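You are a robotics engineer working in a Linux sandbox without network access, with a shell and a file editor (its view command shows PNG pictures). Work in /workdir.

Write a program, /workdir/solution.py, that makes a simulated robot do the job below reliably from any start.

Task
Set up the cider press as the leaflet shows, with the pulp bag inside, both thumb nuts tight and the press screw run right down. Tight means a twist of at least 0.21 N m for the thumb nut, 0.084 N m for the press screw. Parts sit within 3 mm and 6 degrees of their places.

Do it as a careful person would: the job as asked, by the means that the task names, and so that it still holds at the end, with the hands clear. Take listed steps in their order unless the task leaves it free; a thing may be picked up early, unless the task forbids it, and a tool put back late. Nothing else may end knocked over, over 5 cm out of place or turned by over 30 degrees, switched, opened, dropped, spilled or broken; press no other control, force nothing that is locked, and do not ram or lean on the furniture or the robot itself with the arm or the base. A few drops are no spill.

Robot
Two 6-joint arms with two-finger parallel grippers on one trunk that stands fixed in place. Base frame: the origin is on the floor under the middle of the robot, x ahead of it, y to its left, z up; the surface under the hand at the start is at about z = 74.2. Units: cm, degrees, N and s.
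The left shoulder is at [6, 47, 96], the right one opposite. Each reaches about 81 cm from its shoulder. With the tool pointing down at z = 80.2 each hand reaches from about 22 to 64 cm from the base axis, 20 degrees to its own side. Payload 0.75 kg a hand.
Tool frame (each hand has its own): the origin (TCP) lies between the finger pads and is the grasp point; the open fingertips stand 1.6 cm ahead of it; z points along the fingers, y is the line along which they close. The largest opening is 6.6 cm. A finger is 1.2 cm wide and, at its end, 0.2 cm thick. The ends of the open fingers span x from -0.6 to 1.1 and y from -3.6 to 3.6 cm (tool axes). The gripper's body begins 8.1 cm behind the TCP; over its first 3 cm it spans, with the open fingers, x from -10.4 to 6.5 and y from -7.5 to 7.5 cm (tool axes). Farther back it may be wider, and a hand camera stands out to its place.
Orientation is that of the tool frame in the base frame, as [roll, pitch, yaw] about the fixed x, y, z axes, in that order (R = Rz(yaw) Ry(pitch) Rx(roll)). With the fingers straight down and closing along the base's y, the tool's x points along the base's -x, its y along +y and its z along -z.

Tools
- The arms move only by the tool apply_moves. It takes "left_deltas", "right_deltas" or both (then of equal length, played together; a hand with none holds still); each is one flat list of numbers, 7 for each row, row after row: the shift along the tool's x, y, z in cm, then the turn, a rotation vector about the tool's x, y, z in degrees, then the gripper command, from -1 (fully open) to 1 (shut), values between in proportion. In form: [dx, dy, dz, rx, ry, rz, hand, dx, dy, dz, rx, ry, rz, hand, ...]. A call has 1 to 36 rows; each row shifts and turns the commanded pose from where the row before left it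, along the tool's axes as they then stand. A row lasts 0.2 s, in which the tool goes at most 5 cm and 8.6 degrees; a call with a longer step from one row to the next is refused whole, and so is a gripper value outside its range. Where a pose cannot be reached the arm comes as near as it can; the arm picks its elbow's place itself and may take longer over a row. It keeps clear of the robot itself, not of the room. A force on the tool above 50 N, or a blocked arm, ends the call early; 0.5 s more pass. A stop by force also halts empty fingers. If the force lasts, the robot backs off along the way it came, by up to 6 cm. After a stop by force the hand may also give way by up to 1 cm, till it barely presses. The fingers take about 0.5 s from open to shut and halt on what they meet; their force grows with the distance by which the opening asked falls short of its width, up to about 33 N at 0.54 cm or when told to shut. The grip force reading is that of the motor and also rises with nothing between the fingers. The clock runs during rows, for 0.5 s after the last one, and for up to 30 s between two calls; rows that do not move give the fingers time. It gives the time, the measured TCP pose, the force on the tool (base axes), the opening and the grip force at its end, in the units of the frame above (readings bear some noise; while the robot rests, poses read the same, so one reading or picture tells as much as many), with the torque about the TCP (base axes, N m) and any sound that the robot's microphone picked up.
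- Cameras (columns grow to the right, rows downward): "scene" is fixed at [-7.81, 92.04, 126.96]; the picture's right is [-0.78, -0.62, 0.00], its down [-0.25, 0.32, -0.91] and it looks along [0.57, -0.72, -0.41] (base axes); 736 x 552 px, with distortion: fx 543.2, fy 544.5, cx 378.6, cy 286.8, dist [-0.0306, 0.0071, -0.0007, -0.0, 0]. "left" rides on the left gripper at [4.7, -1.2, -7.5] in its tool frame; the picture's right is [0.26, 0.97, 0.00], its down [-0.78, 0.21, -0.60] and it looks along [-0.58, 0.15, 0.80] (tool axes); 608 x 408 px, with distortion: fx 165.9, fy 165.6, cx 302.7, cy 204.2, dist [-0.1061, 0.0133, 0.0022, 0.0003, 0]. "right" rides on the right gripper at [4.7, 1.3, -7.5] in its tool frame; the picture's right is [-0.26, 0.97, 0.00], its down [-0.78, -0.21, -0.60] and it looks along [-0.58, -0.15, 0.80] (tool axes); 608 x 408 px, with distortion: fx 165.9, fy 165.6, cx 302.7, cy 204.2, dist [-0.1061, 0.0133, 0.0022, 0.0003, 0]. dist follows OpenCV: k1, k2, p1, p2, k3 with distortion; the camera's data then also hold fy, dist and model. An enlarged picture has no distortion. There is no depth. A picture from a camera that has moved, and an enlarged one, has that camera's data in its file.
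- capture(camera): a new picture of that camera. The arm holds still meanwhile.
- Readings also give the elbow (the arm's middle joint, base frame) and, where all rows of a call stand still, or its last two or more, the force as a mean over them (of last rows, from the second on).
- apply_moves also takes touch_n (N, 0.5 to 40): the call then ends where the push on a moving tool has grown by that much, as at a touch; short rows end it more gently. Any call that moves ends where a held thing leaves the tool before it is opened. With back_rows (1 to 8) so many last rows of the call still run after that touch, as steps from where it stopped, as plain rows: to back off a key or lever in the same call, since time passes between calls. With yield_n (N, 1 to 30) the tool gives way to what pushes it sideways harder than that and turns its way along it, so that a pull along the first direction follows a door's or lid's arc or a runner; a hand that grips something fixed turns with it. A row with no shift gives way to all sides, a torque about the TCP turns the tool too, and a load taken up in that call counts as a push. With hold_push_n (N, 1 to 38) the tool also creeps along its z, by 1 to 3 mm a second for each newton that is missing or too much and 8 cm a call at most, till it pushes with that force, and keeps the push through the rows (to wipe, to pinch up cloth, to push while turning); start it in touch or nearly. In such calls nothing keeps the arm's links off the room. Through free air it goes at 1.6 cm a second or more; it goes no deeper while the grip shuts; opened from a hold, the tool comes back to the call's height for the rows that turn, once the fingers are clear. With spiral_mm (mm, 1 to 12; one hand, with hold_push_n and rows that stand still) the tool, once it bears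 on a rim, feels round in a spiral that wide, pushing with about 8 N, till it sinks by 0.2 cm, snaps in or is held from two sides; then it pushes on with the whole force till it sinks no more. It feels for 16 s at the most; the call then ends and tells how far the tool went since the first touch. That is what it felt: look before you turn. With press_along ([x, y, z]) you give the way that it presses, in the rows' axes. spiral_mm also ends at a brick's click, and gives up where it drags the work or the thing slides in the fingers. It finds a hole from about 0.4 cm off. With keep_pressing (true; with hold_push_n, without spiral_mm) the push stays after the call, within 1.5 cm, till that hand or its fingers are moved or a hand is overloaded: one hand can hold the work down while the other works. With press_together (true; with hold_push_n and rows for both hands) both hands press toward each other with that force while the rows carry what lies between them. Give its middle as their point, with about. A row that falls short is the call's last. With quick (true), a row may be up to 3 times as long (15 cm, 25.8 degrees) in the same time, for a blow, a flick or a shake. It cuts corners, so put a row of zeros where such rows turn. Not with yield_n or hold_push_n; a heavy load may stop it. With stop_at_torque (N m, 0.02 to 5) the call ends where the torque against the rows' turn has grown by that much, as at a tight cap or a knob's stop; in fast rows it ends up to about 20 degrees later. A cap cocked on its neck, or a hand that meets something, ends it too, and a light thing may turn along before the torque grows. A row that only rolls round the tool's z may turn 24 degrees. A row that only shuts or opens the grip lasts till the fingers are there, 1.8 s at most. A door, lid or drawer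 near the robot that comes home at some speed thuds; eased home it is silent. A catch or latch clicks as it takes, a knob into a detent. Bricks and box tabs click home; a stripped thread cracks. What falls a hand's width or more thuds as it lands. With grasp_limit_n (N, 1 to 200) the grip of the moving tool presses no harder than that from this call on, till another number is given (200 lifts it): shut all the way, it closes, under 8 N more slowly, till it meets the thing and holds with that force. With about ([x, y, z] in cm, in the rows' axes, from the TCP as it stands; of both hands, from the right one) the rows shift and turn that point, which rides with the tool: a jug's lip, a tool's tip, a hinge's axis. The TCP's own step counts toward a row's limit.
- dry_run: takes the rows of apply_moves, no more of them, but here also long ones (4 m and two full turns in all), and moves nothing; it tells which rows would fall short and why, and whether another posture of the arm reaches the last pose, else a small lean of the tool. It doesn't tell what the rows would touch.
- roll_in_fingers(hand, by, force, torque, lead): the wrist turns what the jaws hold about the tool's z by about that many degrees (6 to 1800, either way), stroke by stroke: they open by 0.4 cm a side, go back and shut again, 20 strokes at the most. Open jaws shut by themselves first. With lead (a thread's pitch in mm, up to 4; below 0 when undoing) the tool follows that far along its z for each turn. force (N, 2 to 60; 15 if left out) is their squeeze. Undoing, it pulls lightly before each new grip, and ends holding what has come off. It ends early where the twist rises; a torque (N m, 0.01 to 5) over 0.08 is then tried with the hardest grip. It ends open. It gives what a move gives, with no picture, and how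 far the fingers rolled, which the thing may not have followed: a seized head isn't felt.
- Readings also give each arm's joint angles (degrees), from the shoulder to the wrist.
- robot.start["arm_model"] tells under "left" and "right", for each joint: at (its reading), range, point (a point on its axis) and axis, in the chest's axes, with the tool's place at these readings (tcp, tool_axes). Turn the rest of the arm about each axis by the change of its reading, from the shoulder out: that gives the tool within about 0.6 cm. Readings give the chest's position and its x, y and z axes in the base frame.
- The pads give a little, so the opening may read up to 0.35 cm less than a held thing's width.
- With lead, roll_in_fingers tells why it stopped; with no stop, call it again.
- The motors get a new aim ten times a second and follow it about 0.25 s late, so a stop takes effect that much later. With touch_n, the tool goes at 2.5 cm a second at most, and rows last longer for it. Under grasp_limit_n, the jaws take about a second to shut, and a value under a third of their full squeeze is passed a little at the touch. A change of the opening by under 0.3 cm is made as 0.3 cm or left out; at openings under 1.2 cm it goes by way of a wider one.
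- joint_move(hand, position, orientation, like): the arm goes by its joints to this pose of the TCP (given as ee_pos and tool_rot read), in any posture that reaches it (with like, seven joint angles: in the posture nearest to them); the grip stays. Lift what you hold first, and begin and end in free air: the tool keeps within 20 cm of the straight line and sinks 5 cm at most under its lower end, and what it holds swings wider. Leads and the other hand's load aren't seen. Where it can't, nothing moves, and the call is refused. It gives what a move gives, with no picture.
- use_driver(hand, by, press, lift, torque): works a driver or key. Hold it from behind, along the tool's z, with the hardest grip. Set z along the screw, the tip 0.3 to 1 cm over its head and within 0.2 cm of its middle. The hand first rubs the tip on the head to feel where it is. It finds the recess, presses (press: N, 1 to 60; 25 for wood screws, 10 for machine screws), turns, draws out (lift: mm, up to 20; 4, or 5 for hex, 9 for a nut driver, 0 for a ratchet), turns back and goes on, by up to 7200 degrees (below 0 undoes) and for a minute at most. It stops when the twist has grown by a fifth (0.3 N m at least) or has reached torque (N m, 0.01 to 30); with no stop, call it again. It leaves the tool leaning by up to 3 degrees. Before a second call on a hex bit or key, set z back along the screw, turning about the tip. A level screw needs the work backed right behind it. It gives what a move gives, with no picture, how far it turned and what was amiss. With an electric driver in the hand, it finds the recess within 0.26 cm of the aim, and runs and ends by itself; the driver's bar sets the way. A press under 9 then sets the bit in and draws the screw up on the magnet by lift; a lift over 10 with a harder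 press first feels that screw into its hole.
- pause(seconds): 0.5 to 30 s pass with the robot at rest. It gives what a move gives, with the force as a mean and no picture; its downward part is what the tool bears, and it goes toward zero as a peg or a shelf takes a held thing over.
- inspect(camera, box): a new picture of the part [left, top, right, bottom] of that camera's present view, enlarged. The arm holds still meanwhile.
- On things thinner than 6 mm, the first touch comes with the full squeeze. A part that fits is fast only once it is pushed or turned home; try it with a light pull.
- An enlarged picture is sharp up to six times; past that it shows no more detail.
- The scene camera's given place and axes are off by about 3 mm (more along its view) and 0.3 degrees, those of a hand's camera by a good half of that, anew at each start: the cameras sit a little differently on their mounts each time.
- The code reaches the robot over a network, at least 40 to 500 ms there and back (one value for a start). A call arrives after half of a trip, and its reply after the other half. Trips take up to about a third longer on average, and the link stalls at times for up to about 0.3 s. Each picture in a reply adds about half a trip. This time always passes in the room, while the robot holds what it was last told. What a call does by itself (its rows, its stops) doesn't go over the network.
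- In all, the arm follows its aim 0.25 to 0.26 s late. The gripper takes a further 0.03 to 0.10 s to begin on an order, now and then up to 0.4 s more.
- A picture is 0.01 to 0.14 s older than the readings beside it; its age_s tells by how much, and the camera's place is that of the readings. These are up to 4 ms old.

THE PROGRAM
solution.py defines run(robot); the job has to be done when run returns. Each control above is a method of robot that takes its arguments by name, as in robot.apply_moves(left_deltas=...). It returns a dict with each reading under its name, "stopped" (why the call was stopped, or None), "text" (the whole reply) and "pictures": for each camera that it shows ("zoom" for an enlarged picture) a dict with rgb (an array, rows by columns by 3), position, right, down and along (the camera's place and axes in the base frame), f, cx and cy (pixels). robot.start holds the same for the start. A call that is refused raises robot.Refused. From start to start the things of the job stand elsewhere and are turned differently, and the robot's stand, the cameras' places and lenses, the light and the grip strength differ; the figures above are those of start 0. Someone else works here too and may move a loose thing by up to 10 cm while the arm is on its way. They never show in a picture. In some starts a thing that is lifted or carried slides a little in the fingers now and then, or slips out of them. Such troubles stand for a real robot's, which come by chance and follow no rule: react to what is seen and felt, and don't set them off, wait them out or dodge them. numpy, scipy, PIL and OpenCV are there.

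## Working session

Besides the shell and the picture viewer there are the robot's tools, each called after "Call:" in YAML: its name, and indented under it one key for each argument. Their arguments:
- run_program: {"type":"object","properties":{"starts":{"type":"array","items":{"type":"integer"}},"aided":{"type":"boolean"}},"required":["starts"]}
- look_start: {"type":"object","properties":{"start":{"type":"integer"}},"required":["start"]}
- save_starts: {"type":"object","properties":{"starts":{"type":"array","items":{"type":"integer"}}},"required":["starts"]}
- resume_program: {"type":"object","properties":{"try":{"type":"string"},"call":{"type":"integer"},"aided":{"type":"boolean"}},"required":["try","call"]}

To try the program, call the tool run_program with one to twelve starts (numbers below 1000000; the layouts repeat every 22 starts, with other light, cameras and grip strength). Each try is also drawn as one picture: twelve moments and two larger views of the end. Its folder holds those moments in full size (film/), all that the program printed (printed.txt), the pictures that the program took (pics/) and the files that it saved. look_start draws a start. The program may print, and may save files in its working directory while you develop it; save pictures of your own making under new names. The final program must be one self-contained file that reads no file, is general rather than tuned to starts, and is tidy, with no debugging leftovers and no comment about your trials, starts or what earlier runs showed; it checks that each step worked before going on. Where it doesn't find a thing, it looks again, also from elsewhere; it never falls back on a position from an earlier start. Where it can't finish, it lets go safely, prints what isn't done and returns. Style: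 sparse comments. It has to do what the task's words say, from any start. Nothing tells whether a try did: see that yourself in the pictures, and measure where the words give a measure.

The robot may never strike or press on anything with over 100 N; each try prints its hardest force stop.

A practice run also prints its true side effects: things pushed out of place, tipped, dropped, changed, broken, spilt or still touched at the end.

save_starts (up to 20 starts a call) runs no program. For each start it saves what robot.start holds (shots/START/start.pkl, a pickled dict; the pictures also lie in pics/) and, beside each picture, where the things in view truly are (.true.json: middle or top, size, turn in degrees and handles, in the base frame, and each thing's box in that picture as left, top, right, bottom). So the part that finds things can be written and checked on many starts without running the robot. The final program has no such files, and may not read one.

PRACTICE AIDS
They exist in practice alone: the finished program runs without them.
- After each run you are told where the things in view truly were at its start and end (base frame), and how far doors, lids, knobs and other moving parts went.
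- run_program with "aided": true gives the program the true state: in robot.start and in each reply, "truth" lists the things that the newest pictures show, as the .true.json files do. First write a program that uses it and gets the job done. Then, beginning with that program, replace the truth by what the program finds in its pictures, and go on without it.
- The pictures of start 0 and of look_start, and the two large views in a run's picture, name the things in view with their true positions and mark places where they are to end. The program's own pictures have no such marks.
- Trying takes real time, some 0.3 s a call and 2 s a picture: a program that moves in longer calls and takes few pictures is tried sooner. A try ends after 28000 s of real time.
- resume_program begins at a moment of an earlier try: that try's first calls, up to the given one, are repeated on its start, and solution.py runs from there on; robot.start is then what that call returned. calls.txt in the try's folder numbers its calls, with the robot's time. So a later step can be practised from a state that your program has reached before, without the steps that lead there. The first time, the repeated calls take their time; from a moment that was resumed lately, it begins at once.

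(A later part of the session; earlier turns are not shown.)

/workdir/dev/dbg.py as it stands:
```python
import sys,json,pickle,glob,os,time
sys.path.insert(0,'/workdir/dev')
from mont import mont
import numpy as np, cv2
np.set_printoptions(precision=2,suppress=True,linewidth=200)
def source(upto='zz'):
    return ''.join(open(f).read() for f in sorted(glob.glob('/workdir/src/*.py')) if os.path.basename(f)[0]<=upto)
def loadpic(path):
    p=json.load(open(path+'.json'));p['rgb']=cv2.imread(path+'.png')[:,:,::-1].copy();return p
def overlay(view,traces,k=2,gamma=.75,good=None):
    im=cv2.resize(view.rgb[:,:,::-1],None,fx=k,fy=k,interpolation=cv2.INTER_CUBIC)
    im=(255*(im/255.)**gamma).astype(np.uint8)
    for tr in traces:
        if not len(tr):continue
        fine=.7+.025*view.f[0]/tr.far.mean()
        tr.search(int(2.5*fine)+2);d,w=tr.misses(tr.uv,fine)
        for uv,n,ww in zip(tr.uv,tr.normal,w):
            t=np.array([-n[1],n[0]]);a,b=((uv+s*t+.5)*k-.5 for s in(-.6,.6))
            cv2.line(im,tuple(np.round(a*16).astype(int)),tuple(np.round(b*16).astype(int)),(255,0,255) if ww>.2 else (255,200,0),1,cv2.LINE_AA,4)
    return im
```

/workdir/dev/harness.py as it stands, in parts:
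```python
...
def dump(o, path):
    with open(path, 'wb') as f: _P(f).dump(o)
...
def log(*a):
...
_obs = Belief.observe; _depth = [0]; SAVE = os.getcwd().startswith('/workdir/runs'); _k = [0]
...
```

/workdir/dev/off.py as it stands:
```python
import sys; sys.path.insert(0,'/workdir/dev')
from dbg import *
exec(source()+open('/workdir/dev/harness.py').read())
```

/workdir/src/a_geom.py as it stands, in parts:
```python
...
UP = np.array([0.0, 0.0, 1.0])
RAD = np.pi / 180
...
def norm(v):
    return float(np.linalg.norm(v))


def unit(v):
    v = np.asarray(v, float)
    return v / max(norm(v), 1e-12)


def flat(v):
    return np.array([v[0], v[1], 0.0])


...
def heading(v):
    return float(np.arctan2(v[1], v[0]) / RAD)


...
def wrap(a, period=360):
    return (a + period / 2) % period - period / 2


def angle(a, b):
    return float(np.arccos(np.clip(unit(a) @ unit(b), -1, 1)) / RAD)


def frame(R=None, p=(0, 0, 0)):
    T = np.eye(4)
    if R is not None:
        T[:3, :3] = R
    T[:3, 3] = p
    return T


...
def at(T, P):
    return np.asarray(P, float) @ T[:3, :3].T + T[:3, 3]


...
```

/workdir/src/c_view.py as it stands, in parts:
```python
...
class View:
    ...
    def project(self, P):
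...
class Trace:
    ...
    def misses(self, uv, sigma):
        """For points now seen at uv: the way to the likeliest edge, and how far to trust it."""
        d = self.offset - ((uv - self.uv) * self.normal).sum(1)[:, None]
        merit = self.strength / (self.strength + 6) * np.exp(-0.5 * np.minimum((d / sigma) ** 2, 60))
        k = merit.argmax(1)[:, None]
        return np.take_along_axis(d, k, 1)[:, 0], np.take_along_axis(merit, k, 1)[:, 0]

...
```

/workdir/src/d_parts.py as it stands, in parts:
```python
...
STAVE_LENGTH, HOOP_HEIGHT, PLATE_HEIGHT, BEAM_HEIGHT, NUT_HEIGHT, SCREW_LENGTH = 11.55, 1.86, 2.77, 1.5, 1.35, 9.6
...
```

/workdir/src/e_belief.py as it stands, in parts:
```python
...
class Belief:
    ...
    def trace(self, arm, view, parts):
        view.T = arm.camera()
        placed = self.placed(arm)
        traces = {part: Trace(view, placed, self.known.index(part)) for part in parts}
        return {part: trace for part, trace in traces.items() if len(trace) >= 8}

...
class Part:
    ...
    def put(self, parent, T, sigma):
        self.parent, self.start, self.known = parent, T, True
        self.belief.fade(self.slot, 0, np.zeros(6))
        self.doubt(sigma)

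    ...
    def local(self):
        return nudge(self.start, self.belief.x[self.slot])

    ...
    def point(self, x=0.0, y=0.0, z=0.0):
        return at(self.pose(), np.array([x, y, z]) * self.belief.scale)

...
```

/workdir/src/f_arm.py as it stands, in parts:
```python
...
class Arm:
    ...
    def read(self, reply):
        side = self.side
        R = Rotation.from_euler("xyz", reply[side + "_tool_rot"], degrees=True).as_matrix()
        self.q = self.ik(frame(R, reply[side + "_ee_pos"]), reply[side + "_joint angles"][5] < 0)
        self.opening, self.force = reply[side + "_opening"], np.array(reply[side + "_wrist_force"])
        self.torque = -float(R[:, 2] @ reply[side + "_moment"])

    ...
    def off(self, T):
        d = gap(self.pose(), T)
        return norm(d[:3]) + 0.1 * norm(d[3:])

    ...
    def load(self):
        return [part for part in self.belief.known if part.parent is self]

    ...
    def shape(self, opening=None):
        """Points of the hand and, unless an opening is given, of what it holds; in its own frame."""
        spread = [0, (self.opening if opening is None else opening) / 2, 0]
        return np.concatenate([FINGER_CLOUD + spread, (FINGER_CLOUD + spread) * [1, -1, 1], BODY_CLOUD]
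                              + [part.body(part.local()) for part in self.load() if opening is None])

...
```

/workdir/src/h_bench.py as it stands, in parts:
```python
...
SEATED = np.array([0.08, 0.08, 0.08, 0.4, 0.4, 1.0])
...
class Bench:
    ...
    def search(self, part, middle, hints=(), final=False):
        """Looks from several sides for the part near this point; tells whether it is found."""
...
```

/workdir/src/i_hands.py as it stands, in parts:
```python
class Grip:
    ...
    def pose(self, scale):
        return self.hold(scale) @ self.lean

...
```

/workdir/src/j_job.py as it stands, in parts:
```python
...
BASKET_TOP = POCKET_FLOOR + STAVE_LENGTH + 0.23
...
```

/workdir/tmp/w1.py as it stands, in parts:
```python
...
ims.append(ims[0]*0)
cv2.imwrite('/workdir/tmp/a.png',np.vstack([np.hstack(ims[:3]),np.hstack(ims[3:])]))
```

```bash
cd /workdir; cat runs/042_start127/printed.txt | tail -5; grep -E "TRUE|centre|check_seat|tap" runs/042_start127/log.txt | cut -c1-200
```

```text
#12 t1075 TRUE start [([-0.52, -0.32, 87.6], 0)] [(2, np.float64(-0.1), 0.0), (3, np.float64(-0.2), 0.1), (1, np.float64(0.1), 0.0), (3, np.float64(-0.2), 0.1), (2, np.float64(-0.2), 0.0)] 2.52
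#14 t1077 check_seat hoop 1 0.975609756097561 0.9331343770027161 [0.46 0.04 1.02]
#20 t1087 TRUE before [([-0.52, -0.32, 87.6], 0)] [(2, np.float64(-0.1), 0.0), (3, np.float64(-0.2), 0.1), (1, np.float64(0.1), 0.0), (3, np.float64(-0.2), 0.1), (2, np.float64(-0.2), 0.0)] 4.62
#21 t1091 TRUE fingers(0, 12) [([-0.42, -0.22, 87.6], 0)] [(1, np.float64(-0.1), 0.0), (3, np.float64(-0.2), 0.0), (1, np.float64(0.1), 0.0), (1, np.float64(0.2), 0.0), (2, np.float64(0.2), 0.0), (2, 
#21 t1091 centre [0.28 0.23 0.  ] [0. 0. 0.] [-0.6 -0.2  1.7] 1.67
#22 t1094 centre [0.1  0.12 0.  ] [0.23 0.19 0.  ] [-0.9 -1.  -4.4] 1.67
#23 t1096 centre [0.08 0.18 0.  ] [0.31 0.28 0.  ] [ 0.8 -3.7 -0.8] 1.67
#24 t1097 centre [0.14 0.14 0.  ] [0.37 0.43 0.  ] [ 0.1 -3.6 -1.3] 1.67
#25 t1099 centre [0.17 0.11 0.  ] [0.48 0.54 0.  ] [ 0.6 -3.2 -2.2] 1.67
#26 t1101 centre [0.08 0.05 0.  ] [0.62 0.63 0.  ] [-1.6 -2.  -3.4] 1.67
#27 t1103 centre [0.05 0.04 0.  ] [0.69 0.67 0.  ] [-4.7 -0.4  1.2] 1.67
#28 t1104 TRUE before [([-0.22, -0.02, 87.8], 2)] [(1, np.float64(-0.1), 0.0), (1, np.float64(0.1), 0.0), (1, np.float64(-0.0), 0.0), (1, np.float64(0.0), 0.0)] 1.67
#29 t1105 TRUE fingers(np.float64(4.63739506591221),) [([-0.42, -0.32, 87.6], 0)] [(2, np.float64(-0.2), 0.0), (2, np.float64(-0.2), 0.0), (1, np.float64(0.0), 0.0), (2, np.float64(-0.2), 0.0), (2, np
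#32 t1110 check_seat hoop 1 0.9832775919732442 0.9229597449302673 [0.44 0.01 0.65]
#38 t1120 TRUE before [([-0.42, -0.32, 87.6], 0)] [(2, np.float64(-0.2), 0.0), (2, np.float64(-0.2), 0.0), (1, np.float64(0.0), 0.0), (2, np.float64(-0.2), 0.0), (2, np.float64(-0.2), 0.0), (3, np.flo
#39 t1123 TRUE fingers(0, 12) [([-0.42, -0.32, 87.6], 0)] [(2, np.float64(-0.2), 0.0), (2, np.float64(-0.2), 0.0), (2, np.float64(0.2), 0.0), (1, np.float64(0.1), 0.0), (2, np.float64(-0.2), 0.0), (2,
#39 t1123 centre [0.31 0.16 0.  ] [0. 0. 0.] [-0.9  0.   0.4] 1.63
#40 t1126 centre [0.05 0.13 0.  ] [0.25 0.13 0.  ] [-2.1  1.5 -1.9] 1.67
#41 t1127 centre [0.06 0.13 0.  ] [0.29 0.24 0.  ] [ 1.4 -4.5 -1. ] 1.67
#42 t1129 centre [0.06 0.08 0.  ] [0.34 0.34 0.  ] [-0.4 -3.  -0.7] 1.63
#43 t1131 centre [0.07 0.05 0.  ] [0.39 0.4  0.  ] [-1.4 -2.8 -2.2] 1.63
#44 t1132 centre [0.08 0.05 0.  ] [0.45 0.44 0.  ] [ 0.2 -3.2 -0.3] 1.63
#45 t1134 centre [ 0.14 -0.04  0.  ] [0.51 0.48 0.  ] [-0.7 -2.3 -2.1] 1.63
#47 t1137 TRUE before [([0.08, -0.12, 87.9], 3)] [(1, np.float64(0.0), 0.0), (1, np.float64(0.1), 0.0), (2, np.float64(0.1), 0.1)] 1.67
#48 t1139 TRUE fingers(np.float64(4.637235546186533),) [([-0.42, -0.22, 87.6], 0)] [(1, np.float64(-0.1), 0.0), (2, np.float64(-0.2), 0.0), (2, np.float64(-0.1), 0.0), (2, np.float64(-0.1), 0.0)] 4.66
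#51 t1144 check_seat hoop 1 0.99 0.9339695572853088 [0.34 0.02 0.58]
#57 t1154 TRUE before [([-0.42, -0.22, 87.6], 0)] [(1, np.float64(-0.1), 0.0), (2, np.float64(-0.2), 0.0), (2, np.float64(-0.1), 0.0), (2, np.float64(-0.1), 0.0)] 4.66
#58 t1157 TRUE fingers(0, 12) [([-0.32, -0.22, 87.6], 0)] [(1, np.float64(0.0), 0.0), (1, np.float64(-0.1), 0.0), (2, np.float64(0.2), 0.0), (1, np.float64(-0.1), 0.0), (1, np.float64(-0.1), 0.0)] 1.6
#58 t1157 centre [0.24 0.13 0.  ] [0. 0. 0.] [-0.2  0.1 -0.1] 1.63
#59 t1160 centre [0.01 0.08 0.  ] [0.19 0.11 0.  ] [-2.4  0.8 -2.7] 1.6
#60 t1161 centre [-0.03  0.06  0.  ] [0.2  0.17 0.  ] [ 0.6 -2.  -4.1] 1.6
#61 t1162 TRUE before [([-0.12, -0.02, 87.7], 1)] [(1, np.float64(0.0), 0.0), (1, np.float64(0.1), 0.0)] 1.6
#62 t1164 TRUE fingers(np.float64(4.637105908458445),) [([-0.32, -0.12, 87.6], 0)] [(1, np.float64(-0.1), 0.0), (1, np.float64(-0.0), 0.0), (1, np.float64(-0.1), 0.0)] 4.59
#65 t1169 check_seat hoop 1 0.993103448275862 0.921170711517334 [0.18 0.02 0.75]
#65 t1169 TRUE end [([-0.32, -0.12, 87.6], 0)] [(1, np.float64(-0.1), 0.0), (1, np.float64(-0.0), 0.0), (1, np.float64(-0.1), 0.0)] 4.59
```

```bash
cd /workdir; ls runs/035_start100 | grep -v -E "^(cp|mh|id|fs|sv)_" ; for d in runs/035_* runs/032_*; do echo $d $(grep -B12 "check_seat hoop" $d/log.txt | grep " ob .* hoop" | tail -1 | sed 's/.*hoop/hoop/' | cut -c1-220); done
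```

```text
calls.txt
film
film.png
log.txt
moves.pkl
ob
pics
printed.txt
replies.txt
solution.py
runs/035_start100 hoop 0.95 [ 0.06 -0. -0.01 -0.32 -0.12 -0.1 ] TE[-0.44 -0.12 -0.31] tilt 0/0 base 0.84 [-0.03 0.05 -0.01 0.05 0.04 -0.1 ] TE[-0.53 -0.04 -0.28] tilt 0/0
runs/035_start101 hoop 0.95 [ 0.01 0.05 0.04 -0.39 0.34 -0.05] TE[ 0.44 -0.24 -0.13] tilt 0/1 base 0.85 [-0.02 0.03 0. 0.03 0.01 -0.05] TE[ 0.37 -0.17 -0.15] tilt 0/0
runs/035_start102 hoop 0.99 [-0.07 0.11 -0.02 0.51 -0.12 -0.3 ] TE[-0.05 0.17 0.05] tilt 0/0 base 0.41 [ 0.05 0.08 -0. 0.07 -0.02 -0.3 ] TE[-0.18 0.21 0.09] tilt 0/0
runs/035_start103 hoop 0.99 [ 0.11 -0.07 0.08 1.67 -0.64 -0. ] TE[-0.09 -0.07 -0.32] tilt 2/2 base 0.88 [-0.03 0.04 0. 0.03 0.04 -0.01] TE[-0.18 -0.01 -0.23] tilt 0/0
runs/035_start104 hoop 0.97 [ 0.12 0.11 0.09 -0.51 0.85 0. ] TE[ 0.06 -0.5 -0.23] tilt 0/1 base 0.86 [ 0.07 -0.05 0.03 -0.03 -0.07 0.01] TE[-0.06 -0.45 -0.17] tilt 0/0
runs/035_start106 hoop 1.00 [-0.03 0.05 -0.01 0.14 0.78 -0.08] TE[-0.61 0.54 -0.22] tilt 0/1 base 0.88 [-0.04 0.08 -0.01 0.06 0.04 -0.08] TE[-0.71 0.55 -0.17] tilt 0/0
runs/035_start107 hoop 0.98 [ 0.05 0.11 -0.05 -0.14 0.35 0.09] TE[-0.03 0.27 -0.33] tilt 0/0 base 0.93 [ 0.02 0.02 -0. 0.01 0.01 0.09] TE[-0.15 0.37 -0.31] tilt 0/0
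runs/035_start112 hoop 0.98 [ 0.25 -0. 0.08 -0.14 0.68 -0.07] TE[0.55 0.36 0.08] tilt 0/1 base 0.86 [ 0. 0.01 0.02 0.01 -0.01 -0.07] TE[0.5 0.33 0.01] tilt 0/0
runs/035_start113 hoop 0.98 [ 0.07 0.03 0.01 -0.26 0.29 -0.17] TE[-0.63 -0.35 -0.29] tilt 0/0 base 0.86 [ 0.04 0.01 0.02 -0. -0.03 -0.17] TE[-0.74 -0.33 -0.28] tilt 0/0
runs/035_start117 hoop 0.98 [ 0.19 -0.01 0.04 0.07 0.36 0.02] TE[ 0.1 -0.26 0.08] tilt 0/0 base 0.90 [-0.02 0.03 0.01 0.02 0.03 0.02] TE[ 0.05 -0.15 0.1 ] tilt 0/0
runs/035_start118 hoop 0.99 [-0.17 0.13 0.01 -0.57 -0.36 0.02] TE[-0.69 -0.27 -0.08] tilt 1/1 base 0.84 [-0.01 -0.04 0.02 -0.03 0.01 0.02] TE[-0.74 -0.25 0.12] tilt 0/0
runs/035_start127 hoop 0.98 [-0.12 -0.26 0.02 -0.59 0.7 0.01] TE[-0.39 -0.34 0.05] tilt 0/1 base 0.77 [ 0.06 -0.03 0.03 -0.05 -0.08 0.01] TE[-0.47 -0.32 0.09] tilt 0/0
runs/032_start105 hoop 0.98 [-0.13 -0.04 0.02 0.74 0.23 0.02] TE[-0.3 -0.49 -0.14] tilt 0/1 base 0.87 [-0.02 0.05 0.01 0.03 0.03 0.02] TE[-0.32 -0.42 -0.13] tilt 0/0
runs/032_start88 hoop 0.97 [ 0.04 0.24 0.04 0.25 0.02 -0.02] TE[-0.34 0.55 0.04] tilt 0/0 base 0.86 [ 0.03 0.08 0. 0.06 -0.01 -0.02] TE[-0.4 0.62 0.03] tilt 0/0
runs/032_start89 hoop 0.97 [ 0.01 0.1 0.02 0.44 -0.86 0.05] TE[-0.69 -0.09 -0.01] tilt 0/1 base 0.86 [-0.02 0.01 0.01 0.02 0.03 0.05] TE[-0.81 -0.04 0.08] tilt 0/0
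runs/032_start90 hoop 1.00 [-0.05 0.03 0.1 -1.46 0.58 0.06] TE[0.57 0.34 0.05] tilt 1/2 base 0.88 [-0.01 -0. 0.01 0.01 0.02 0.06] TE[0.52 0.33 0.03] tilt 0/0
runs/032_start92 hoop 0.97 [ 0.01 -0.03 0.01 -0.09 0.58 -0.03] TE[ 0.1 -0.45 -0.29] tilt 0/0 base 0.84 [-0.07 -0.06 0.02 -0.06 0.07 -0.03] TE[ 0.01 -0.37 -0.2 ] tilt 0/0
runs/032_start93 hoop 0.97 [ 0.11 0.08 0.04 0.71 0.1 -0.04] TE[-0.89 -0.05 0.03] tilt 0/1 base 0.87 [-0.02 -0.01 0.03 -0.03 0.01 -0.04] TE[-0.98 -0. 0.06] tilt 0/0
runs/032_start94 hoop 0.96 [ 0.02 -0.04 -0.01 0.39 -0.51 -0.01] TE[-0.35 -0.05 0.03] tilt 0/1 base 0.85 [-0.07 0.05 -0.01 0.05 0.07 -0.01] TE[-0.44 -0.03 0.09] tilt 0/0
runs/032_start95 hoop 0.97 [ 0.13 -0.14 0.03 1.27 -0.12 0.16] TE[ 0.12 -0.35 -0.07] tilt 0/1 base 0.73 [-0.06 0.12 -0.02 0.1 0.08 0.17] TE[-0. -0.33 -0.07] tilt 0/0
runs/032_start96 hoop 0.98 [-0.05 -0.16 0.05 0.16 0.86 -0.03] TE[-0.71 -0.18 0.08] tilt 0/1 base 0.89 [ 0.01 -0.02 0.03 -0.03 -0.01 -0.02] TE[-0.74 -0.12 0.14] tilt 0/0
runs/032_start97 hoop 0.95 [-0.03 -0.09 -0. 0.21 -0.37 -0.14] TE[-0.52 -0.12 -0.17] tilt 0/1 base 0.89 [ 0.06 0.02 0.02 -0.01 -0.05 -0.14] TE[-0.54 -0.04 -0.12] tilt 0/0
runs/032_start98 hoop 0.99 [-0.09 0.22 0.06 0.03 0.92 0.04] TE[-0.34 -0.18 -0.03] tilt 0/1 base 0.88 [-0.08 0.1 -0.01 0.08 0.09 0.04] TE[-0.34 -0.1 0. ] tilt 0/0
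runs/032_start99 hoop 0.97 [-0.07 -0.13 0.03 -0.11 0.89 0.08] TE[ 0.05 -0.17 -0.08] tilt 0/1 base 0.92 [-0.05 0. 0.01 -0. 0.06 0.08] TE[-0. -0.06 0. ] tilt 0/0
```

```bash
cd /workdir; sed -n 1,135p src/d_parts.py
```

```text
# ---------------------------------------------------------------- the kit, for a beam 26 cm long

POST, POST_TOP, STUD_TOP, RING, RING_TOP, POCKET_FLOOR = 11.11, 16.0, 18.72, 5.327, 4.76, 2.62
STAVE_LENGTH, HOOP_HEIGHT, PLATE_HEIGHT, BEAM_HEIGHT, NUT_HEIGHT, SCREW_LENGTH = 11.55, 1.86, 2.77, 1.5, 1.35, 9.6
POCKETS = [frame(rz(108 + 36 * k), RING * bearing(18 + 36 * k)) for k in range(10)]
SLOTS = [shift(5.4 * (k // 2 - 2), 3.84 * (-1) ** k, 1.0) for k in range(10)]


def base_solids():
    def wall(z0, z1, material, mouths=(), **kw):
        inner = Prism(circle(4.704, 10)[:, :2], z0 - 1, z1 + 1, DARK, traced=False)
        return Prism(circle(6.515, 10)[:, :2], z0, z1, material, holes=[inner, *mouths], **kw)

    throat = RING_TOP - 0.22
    funnel = [(a * (1.293 + e), b * (0.517 + e), throat + e) for a in (-1, 1) for b in (-1, 1) for e in (-0.01, 0.24)]
    top = wall(throat, RING_TOP, SHINY, [Hull(funnel, SHINY, T=T, traced=False) for T in POCKETS])
    top.lines = top.lines[:10] + Prism(circle(4.704, 10)[:, :2], 0, RING_TOP, DARK).lines[:10]
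    top.lines += [at(T, line) for T in POCKETS for line in block(1.293, 0.517, 0, throat, HOLE).lines[:4]]
    solids = [top, wall(2, throat, DARK, traced=False),
              Rod(9.293, 3.87, 3.97, DARK, holes=[Rod(9.04, 0, 9, DARK, traced=False)]),
              Rod(9.1, 1.9, 3.87, DARK, holes=[Rod(8.9, 2.3, 9, DARK, traced=False)], traced=False),
              Rod(8.0, 0, 2, DARK, traced=False), block(13.0, 2.257, 0, 1.66, DARK)]
    for side in (-1, 1):
        T = shift(side * POST)
        solids += [Rod(0.677, 2.4, POST_TOP, STEEL, T=T), Rod(0.389, POST_TOP, STUD_TOP, STEEL, T=T),
                   Rod(1.1, 1.66, 2.4, DARK, T=T, traced=False),
                   block(1.3, 1.2, 2.1, 3.8, UNKNOWN, T=shift(y=side * 10.2), traced=False)]
    return solids


def stave_solids():
    shaft, core = block(1.252, 0.482, 0.22, STAVE_LENGTH - 0.22, WOOD), block(1.13, 0.355, 0, STAVE_LENGTH, WOOD)
    stave = Hull(np.r_[shaft.points, core.points], WOOD, creases=True)
    stave.lines = shaft.lines + core.lines[:8]
    return [stave]


def rack_solids():
    return [block(13.45, 6.0, 0, 1.03, RACK)] + [block(13.45, 1.22, 1.03, 2.6, RACK, T=shift(y=y)) for y in (-3.84, 3.84)]


def hoop_solids():
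    flange = HOOP_HEIGHT - 0.23
    eye = [Rod(4.85, -9, 9, STEEL, traced=False), Rod(4.85, flange - 0.001, HOOP_HEIGHT + 0.001, STEEL)]
    return [Rod(6.45, flange, HOOP_HEIGHT, STEEL, holes=eye),
            Rod(6.45, 0, flange, STEEL, holes=[Rod(6.2, -1, 9, HOLE, traced=False)])]


def bag_solids():
    return [Rod(4.24, 0.4, 8.65, CLOTH), Rod(3.97, 8.65, 9.6, CLOTH), Rod(0.92, 10.25, 10.72, RED),
            Rod(0.78, 9.6, 11.6, CLOTH, traced=False), Rod(1.1, 11.6, 11.87, CLOTH)]


def plate_solids():
    return [Rod(4.63, 0, 0.77, DARK, creases=True), Rod(2.2, 0.77, 2.6, DARK, creases=True),
            Rod(2.03, 2.6, PLATE_HEIGHT, DARK, creases=True)]


def beam_solids():
    holes = [Rod(0.455, -0.001, BEAM_HEIGHT + 0.001, HOLE, T=shift(x)) for x in (-POST, POST)]
    bore = [Rod(0.72, BEAM_HEIGHT, 1.64, HOLE), Rod(0.92, 1.64, 1.841, BRASS, traced=False)]
    return [block(13.0, 1.459, 0, BEAM_HEIGHT, RED, holes=holes, creases=True),
            Rod(1.33, BEAM_HEIGHT, 1.84, BRASS, holes=bore)]


def nut_solids():
    return [Rod(1.355, 1.25, NUT_HEIGHT, BRASS, holes=[Rod(0.414, 1.249, NUT_HEIGHT + 0.001, HOLE)], creases=True),
            Rod(1.42, 0.1, 1.25, BRASS, holes=[Rod(0.414, 0, 2, HOLE, traced=False)])]


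def screw_solids():
    return [Rod(1.34, -1.01, 1.01, RED, creases=True), Rod(1.155, -1.2, 1.2, RED, creases=True),
            Rod(0.6, -SCREW_LENGTH, -1.2, STEEL), Rod(0.385, -4.27, 4.27, STEEL, T=frame(turn([0, 90, 0])))]


def holder_solids():
    return [block(3.21, 3.21, 0, 3.73, RACK, holes=[Rod(0.71, 3.6, 3.731, HOLE)])]


def finger_solids(opening):
    return [Hull((FINGER + [0, opening / 2, 0]) * [1, side, 1], UNKNOWN, traced=False) for side in (1, -1)]


def body_solids():
    far = [(-10.4, -9.6), (-11.6, -12.5), (-7.7, -14.5), (-6.35, -11.4), (-2, -12), (-2, -15)]
    near = [(6.5, -8.5), (5.5, -6.9), (3, -8.5), (3, -11)]
    cameras = [Hull([(x, y, z) for x, z in corners for y in (-2.6, 2.6)], UNKNOWN) for corners in (far, near)]
    return [block(3, 7.5, -11, -7.95, UNKNOWN), block(3, 4, -22, -11, UNKNOWN)] + cameras


def cloud(solids, spacing=1.0):
    """Points spread through the solids, their corners among them."""
    points = []
    for solid in solids:
        P = at(solid.T, solid.points)
        i, j = np.triu_indices(len(P), 1)
        points += [P] + [P[i] + (P[j] - P[i]) * t for t in np.arange(1, 12) / 12]
    P = np.concatenate(points)
    return P[np.unique(np.c_[np.round(P / spacing), P[:, 1] < 0], axis=0, return_index=True)[1]]


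def skin(solids, count):
    """Points spread over the surface of the solids, with its normals and materials there."""
    def depths(P):
        return np.array([solid.distance(P) for solid in solids])

    corners = cloud(solids)
    P = np.random.default_rng(0).uniform(corners.min(0) - 0.2, corners.max(0) + 0.2, (80000, 3))
    P = P[np.abs(depths(P).min(0) + 0.03) < 0.03]
    N = np.transpose([depths(P + 1e-4 * e).min(0) - depths(P).min(0) for e in np.eye(3)]) * 1e4
    picks = vq(kmeans2(np.c_[P, 2 * N], np.c_[P, 2 * N][:count], minit="matrix")[0], np.c_[P, 2 * N])[0]
    return P[picks], N[picks], [solids[k].material for k in depths(P[picks]).argmin(0)]


def lying(x, y=0, spin=0, height=0.0):
    return frame(turn([x, y, 0]) @ rz(spin), height * UP)


# The ways in which a part may rest on the table, the usual one first.
RESTS = {"stave": [lying(90, height=0.48), lying(0, 90, height=1.25), lying(0)],
         "hoop": [lying(0), lying(180, height=HOOP_HEIGHT)],
         "bag": [lying(0), lying(90, height=4.24)],
         "plate": [lying(0), lying(90, height=4.63), lying(180, height=PLATE_HEIGHT)],
         "beam": [lying(0), lying(90, height=1.46), lying(180, height=1.84)],
         "nut": [lying(0), lying(90, height=1.42)],
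         "screw": [lying(85, height=1.34)],
         "holder": [lying(0), lying(90, height=3.21)]}
FINGER = np.array([(x, y, z) for xs, ys, z in (((-0.45, 0.9), (0.04, 0.3), 1.65), ((-2.6, 2.9), (0.6, 2.4), -4.6),
                                               ((-2.8, 2.9), (0.7, 2.6), -5.6), ((-2, 2.1), (0.8, 2.8), -8))
                   for x in xs for y in ys])
BODY, OPEN_FINGERS = body_solids(), finger_solids(3)
FINGER_CLOUD, BODY_CLOUD = cloud(finger_solids(0)[:1]), cloud(BODY, 1.5)
FOREARM_CLOUD = cloud([block(2, 5.1, -10, -3, UNKNOWN, T=shift(y=2.3)), block(1.8, 2.8, -22, 1.5, UNKNOWN)], 2.0)
```

```bash
cd /workdir; export OMP_NUM_THREADS=1 OPENBLAS_NUM_THREADS=1; sed -n 60,164p src/c_view.py; cat > tmp/t21.py <<'E'
exec(open('/workdir/dev/off.py').read())
import glob,re
data=[]
for d in sorted(glob.glob('/workdir/runs/035_*')+glob.glob('/workdir/runs/032_*')):
    L=open(d+'/log.txt').read().split('\n')
    for name in ('hoop','plate'):
        ks=[k for k,l in enumerate(L) if 'check_seat '+name in l][-2:]
        for k in ks:
            l=L[k-1]; te=re.findall(r'TE\[([^\]]*)\]',l)
            if len(te)<2: continue
            f=d+'/ob/%04d_%03d.pkl'%(int(l.split()[0][1:]),int(l.split()[3]))
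            if not os.path.exists(f): continue
            s,arm,view,parts,a,kk=load(f); _obs(s,arm,view,parts,*a,**kk)
            e=np.array(te[0].split(),float)-np.array(te[1].split(),float)
            c=parts[0].point(z=0.93 if name=='hoop' else 1.38)-parts[1].point(z=9.36)
            data.append((name,f,flat(c-e)))
pickle.dump(data,open('/workdir/tmp/seatdata.pkl','wb'))
E
cat > tmp/t22.py <<'E'
exec(open('/workdir/dev/off.py').read())
data=pickle.load(open('/workdir/tmp/seatdata.pkl','rb'))
def ev(tag,mod):
  for nm in ('hoop','plate'):
    E=[]
    for name,f,true in data:
        if name!=nm: continue
        s,arm,view,parts,a,kk=load(f); mod(s,arm,view,parts); r=_obs(s,arm,view,parts,0.3)
        p,b=parts; T=p.local(); m=b.pose()[:3,:3]@flat(at(T,[0,0,0.93 if name=='hoop' else 1.38]))
        w=unit(flat(p.point()-view.T[:3,3])); e=m-true
        E.append([e@w,e@np.cross(UP,w),angle(p.point()-view.T[:3,3],-UP),r[b],b.pose()[:3,2]@w/RAD])
    E=np.array(E); print(tag,nm,len(E),np.round(E.mean(0),3).tolist(),np.round(E.std(0),3).tolist())
ev('plain',lambda *a:0)
def only(keep):
    def f(s,arm,view,parts):
        for k,so in enumerate(parts[1].solids):
            if k not in keep: so.traced=False; so.lines=[]; so.holes=[h for h in so.holes]; [setattr(h,'traced',False) for h in so.holes]
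    return f
ev('posts',only((6,7,10,11)))
ev('rings',only((0,2,5)))
E
python3 tmp/t21.py; python3 tmp/t22.py
```

```text
        """How well an edge with its normal in one of 16 directions is matched near each pixel."""
        if sign < 0:
            direction, sign = direction + 8, 1
        key = (direction % (16 if sign else 8), sign, slack)
        if key not in self.maps:
            n = bearing(22.5 * key[0]).astype(np.float32)
            r = self.response(self.gx, self.gy, n[0], n[1], sign)
            r = cv2.dilate(mask * r / (r + 5), cv2.getStructuringElement(cv2.MORPH_ELLIPSE, (2 * slack + 1,) * 2))
            self.maps[key] = cv2.GaussianBlur(r, (0, 0), 0.4 + 0.5 * slack)
        return self.maps[key]


class Trace:
    """Points on the visible edges of placed[index], as the view should show them."""

    def __init__(self, view, placed, index, spacing=4.0):
        solids, T, scale = placed[index]
        eye = view.T[:3, 3]
        local_eye = at(inv(T), eye) / scale
        points, tangents, line_ids, creases = [], [], [], []
        for solid in [s for top in solids for s in (top, *top.holes) if s.traced]:
            for line in solid.outline(at(solid.back, local_eye)):
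                line = at(solid.T, line)
                run = np.r_[0, np.cumsum(np.linalg.norm(np.diff(line, axis=0), axis=1))]
                depth = max(np.linalg.norm(line - local_eye, axis=1).mean(), 4)
                n = int(np.clip(run[-1] * view.f[0] / depth / spacing, 1, 40 if len(line) == 2 else 120))
                s = (np.arange(n) + 0.5) / n * run[-1]
                points.append(np.stack([np.interp(s, run, line[:, k]) for k in range(3)], 1))
                tangents.append(np.diff(line, axis=0)[np.searchsorted(run, s) - 1])
                line_ids.append(len(points) * 8 + (np.zeros(n, int) if len(line) == 2 else np.arange(n) * 4 // n))
                creases.append(np.full(n, solid.creases))
        p, t, line_id, crease = (np.concatenate(a) for a in (points, tangents, line_ids, creases))
        P = at(T, p * scale)
        uv, J = view.slopes(P)
        t = t @ T[:3, :3].T
        along = np.einsum("nij,nj->ni", J, t / np.linalg.norm(t, axis=1)[:, None])
        length = np.linalg.norm(along, axis=1) + 1e-9
        normal = np.c_[along[:, 1], -along[:, 0]] / length[:, None]
        far = np.linalg.norm(P - eye, axis=1)
        keep = view.inside(uv) & ((P - eye) @ view.T[:3, 2] > 0.42 * far) & (length > 0.15 * view.f[0] / far)
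        p, P, uv, normal, far, line_id, crease = (a[keep] for a in (p, P, uv, normal, far, line_id, crease))
        sign = np.zeros(len(p))
        keep = np.zeros(len(p), bool)
        sides = np.zeros((2, len(p)), int)
        if len(p):
            D = np.r_[(P - eye) / far[:, None], view.rays(np.r_[uv + 1.2 * normal, uv - 1.2 * normal])]
            near, material, _ = (a.reshape(3, -1) for a in first_hit(placed, eye, D))
            sides = material[1:]
            with np.errstate(invalid="ignore"):
                step = RANK[sides[0]] - RANK[sides[1]]
                sign = np.where(np.abs(step) >= 2, np.sign(step), 0)
                jump = np.abs(near[1] - near[2]) > 1.5
            keep = (near[0] > far - 0.12) & ((sides != UNKNOWN) | (near[1:] > far + 2.5)).all(0)
            keep &= (sides[0] != sides[1]) | crease | (jump & (sides[0] == WOOD))
        self.view = view
        self.p, self.uv, self.normal, self.far, self.sign, self.line = (
            a[keep] for a in (p, uv, normal, far, sign, line_id))
        self.sides = sides[:, keep]

    def __len__(self):
        return len(self.p)

    def best_shift(self, spread, slack):
        """The shift in pixels, likely under the covariance spread, that lays the points best on edges."""
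        reach = int(min(3.5 * np.sqrt(spread.diagonal().max()), 200)) + 2
        score = np.zeros((2 * reach + 1,) * 2, np.float32)
        w, h = self.view.size
        picks = range(0, len(self), max(1, len(self) // 200))
        for i in picks:
            m = self.view.edge_map(int(round(heading(self.normal[i]) / 22.5)), int(self.sign[i]), slack)
            u, v = np.round(self.uv[i]).astype(int) - reach
            u0, v0, u1, v1 = max(u, 0), max(v, 0), min(u + 2 * reach + 1, w), min(v + 2 * reach + 1, h)
            score[v0 - v:v1 - v, u0 - u:u1 - u] += m[v0:v1, u0:u1]
        shifts = np.mgrid[-reach:reach + 1, -reach:reach + 1][::-1].reshape(2, -1).T
        unlikely = (shifts @ np.linalg.inv(spread + np.eye(2)) * shifts).sum(1)
        return shifts[np.argmax(score.ravel() / len(picks) - 0.008 * unlikely)].astype(float)

    def search(self, reach):
        """The four strongest edges across each point: their offsets and strengths."""
        offsets = np.arange(-reach, reach + 0.25, 0.5)
        grid = self.uv[:, None] + offsets[:, None] * self.normal[:, None]
        side = np.c_[-self.normal[:, 1], self.normal[:, 0]][:, None]
        gx, gy = (sum(self.view.sample(g, grid + k * side) for k in (-1.3, 0, 1.3)) / 3
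                  for g in (self.view.gx, self.view.gy))
        r = self.view.response(gx, gy, self.normal[:, 0, None, None], self.normal[:, 1, None, None], self.sign[:, None])
        a, b, c = r[:, :-2], r[:, 1:-1], r[:, 2:]
        peak = np.where((b >= a) & (b > c) & (b > 1.2), b, 0)
        place = offsets[1:-1] + 0.25 * (a - c) / np.minimum(a - 2 * b + c, -1e-6)
        order = np.argsort(-peak, 1)[:, :4]
        self.strength = np.take_along_axis(peak, order, 1)
        self.offset = np.where(self.strength > 0, np.take_along_axis(place, order, 1), 1e3)

    def misses(self, uv, sigma):
        """For points now seen at uv: the way to the likeliest edge, and how far to trust it."""
        d = self.offset - ((uv - self.uv) * self.normal).sum(1)[:, None]
        merit = self.strength / (self.strength + 6) * np.exp(-0.5 * np.minimum((d / sigma) ** 2, 60))
        k = merit.argmax(1)[:, None]
        return np.take_along_axis(d, k, 1)[:, 0], np.take_along_axis(merit, k, 1)[:, 0]

    def share(self, uv, sigma):
        """The share of the points that lie on edges; less if those facing one way do not."""
        found = self.normal[self.misses(uv, sigma)[1] > 0.2]
        share = len(found) / len(self)
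        worst = eigvalsh(found.T @ found + 4 * share * np.eye(2), self.normal.T @ self.normal + 4 * np.eye(2))[0]
        return min(share, worst + 0.2)
#0 t0   ob 1 l f340 hoop 0.97 [0.32 0.26 0.08 1.24 0.84 0.01]
plain hoop 45 [0.094, 0.016, 11.817, 0.844, -0.043] [0.041, 0.038, 0.43, 0.104, 0.074]
plain plate 22 [0.017, -0.0, 11.962, 0.844, -0.026] [0.037, 0.054, 0.403, 0.048, 0.061]
#0 t0   ob 1 l f340 hoop 0.97 [0.32 0.26 0.08 1.24 0.84 0.01]
#0 t0   ob 2 l f342 hoop 0.99 [-0.07  0.11 -0.02  0.56 -0.1  -0.01]
posts hoop 45 [0.089, 0.017, 11.814, 0.792, -0.04] [0.046, 0.052, 0.431, 0.155, 0.074]
posts plate 22 [0.014, -0.008, 11.962, 0.838, -0.023] [0.044, 0.058, 0.395, 0.038, 0.062]
rings hoop 45 [0.107, 0.027, 11.803, 0.891, -0.06] [0.04, 0.037, 0.432, 0.078, 0.073]
rings plate 22 [0.027, 0.008, 11.971, 0.868, -0.029] [0.037, 0.054, 0.405, 0.073, 0.064]
```

```bash
cd /workdir; export OMP_NUM_THREADS=1 OPENBLAS_NUM_THREADS=1; cat > tmp/t23.py <<'E'
exec(open('/workdir/dev/off.py').read())
data=pickle.load(open('/workdir/tmp/seatdata.pkl','rb'))
import collections
R=collections.defaultdict(list); ims=[]; TT=[]
for name,f,true in data:
    if name!='hoop': continue
    _depth[0]=1
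    s,arm,view,parts,a,kk=load(f); r=_obs(s,arm,view,parts,0.3)
    p,b=parts
    w=unit(flat(p.point()-view.T[:3,3]))
    TT.append([p.pose()[:3,2]@w/RAD,p.local()[2,3]/s.scale-(BASKET_TOP-HOOP_HEIGHT)])
    p.put(b,frame(None,b.pose()[:3,:3].T@true+(BASKET_TOP-HOOP_HEIGHT)*s.scale*UP),SEATED)
    t=s.trace(arm,view,[p])[p]; t.search(6); miss,merit=t.misses(t.uv,2.5)
    P=at(p.pose(),t.p*s.scale); out=view.project(P+0.1*np.array([unit(flat(q-p.point())) for q in P]))-t.uv
    for q,Q,m,me,o,n in zip(t.p,P,miss,merit,out,t.normal):
        if me>0.2: R[(round(norm(q[:2]),1),round(q[2],1),int(round(wrap(heading(Q-p.point())-heading(w))/90))%4)].append(0.1*m/(o@n))
    if len(ims)<4 and len(TT)%8==1: ims.append(dbg.overlay(view,[t],3))
for k in sorted(R): print([float(x) for x in k],len(R[k]),round(np.median(R[k]),3))
print(np.median(TT,0))
h,w=ims[0].shape[:2]
cv2.imwrite('/workdir/tmp/a.png',np.hstack([i[h//2-400:h//2+400,w//2-400:w//2+400] for i in ims[:2]]))
E
python3 tmp/t23.py
```

```text
[4.8, 1.6, 0.0] 1111 0.11
[4.8, 1.6, 1.0] 1122 0.033
[4.8, 1.6, 2.0] 793 -0.085
[4.8, 1.6, 3.0] 1121 0.017
[4.8, 1.7, 2.0] 11 -0.075
[4.8, 1.9, 0.0] 209 0.059
[4.8, 1.9, 1.0] 1096 -0.01
[4.8, 1.9, 2.0] 1021 -0.09
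[4.8, 1.9, 3.0] 1092 -0.033
[4.9, 1.6, 0.0] 10 0.095
[6.4, 1.9, 0.0] 1138 0.039
[6.4, 1.9, 1.0] 1167 -0.012
[6.4, 1.9, 2.0] 1181 -0.056
[6.4, 1.9, 3.0] 1075 -0.059
[6.5, 1.9, 0.0] 196 0.033
[6.5, 1.9, 1.0] 149 -0.021
[6.5, 1.9, 2.0] 29 -0.065
[6.5, 1.9, 3.0] 188 -0.053
[0.19 0.01]
```

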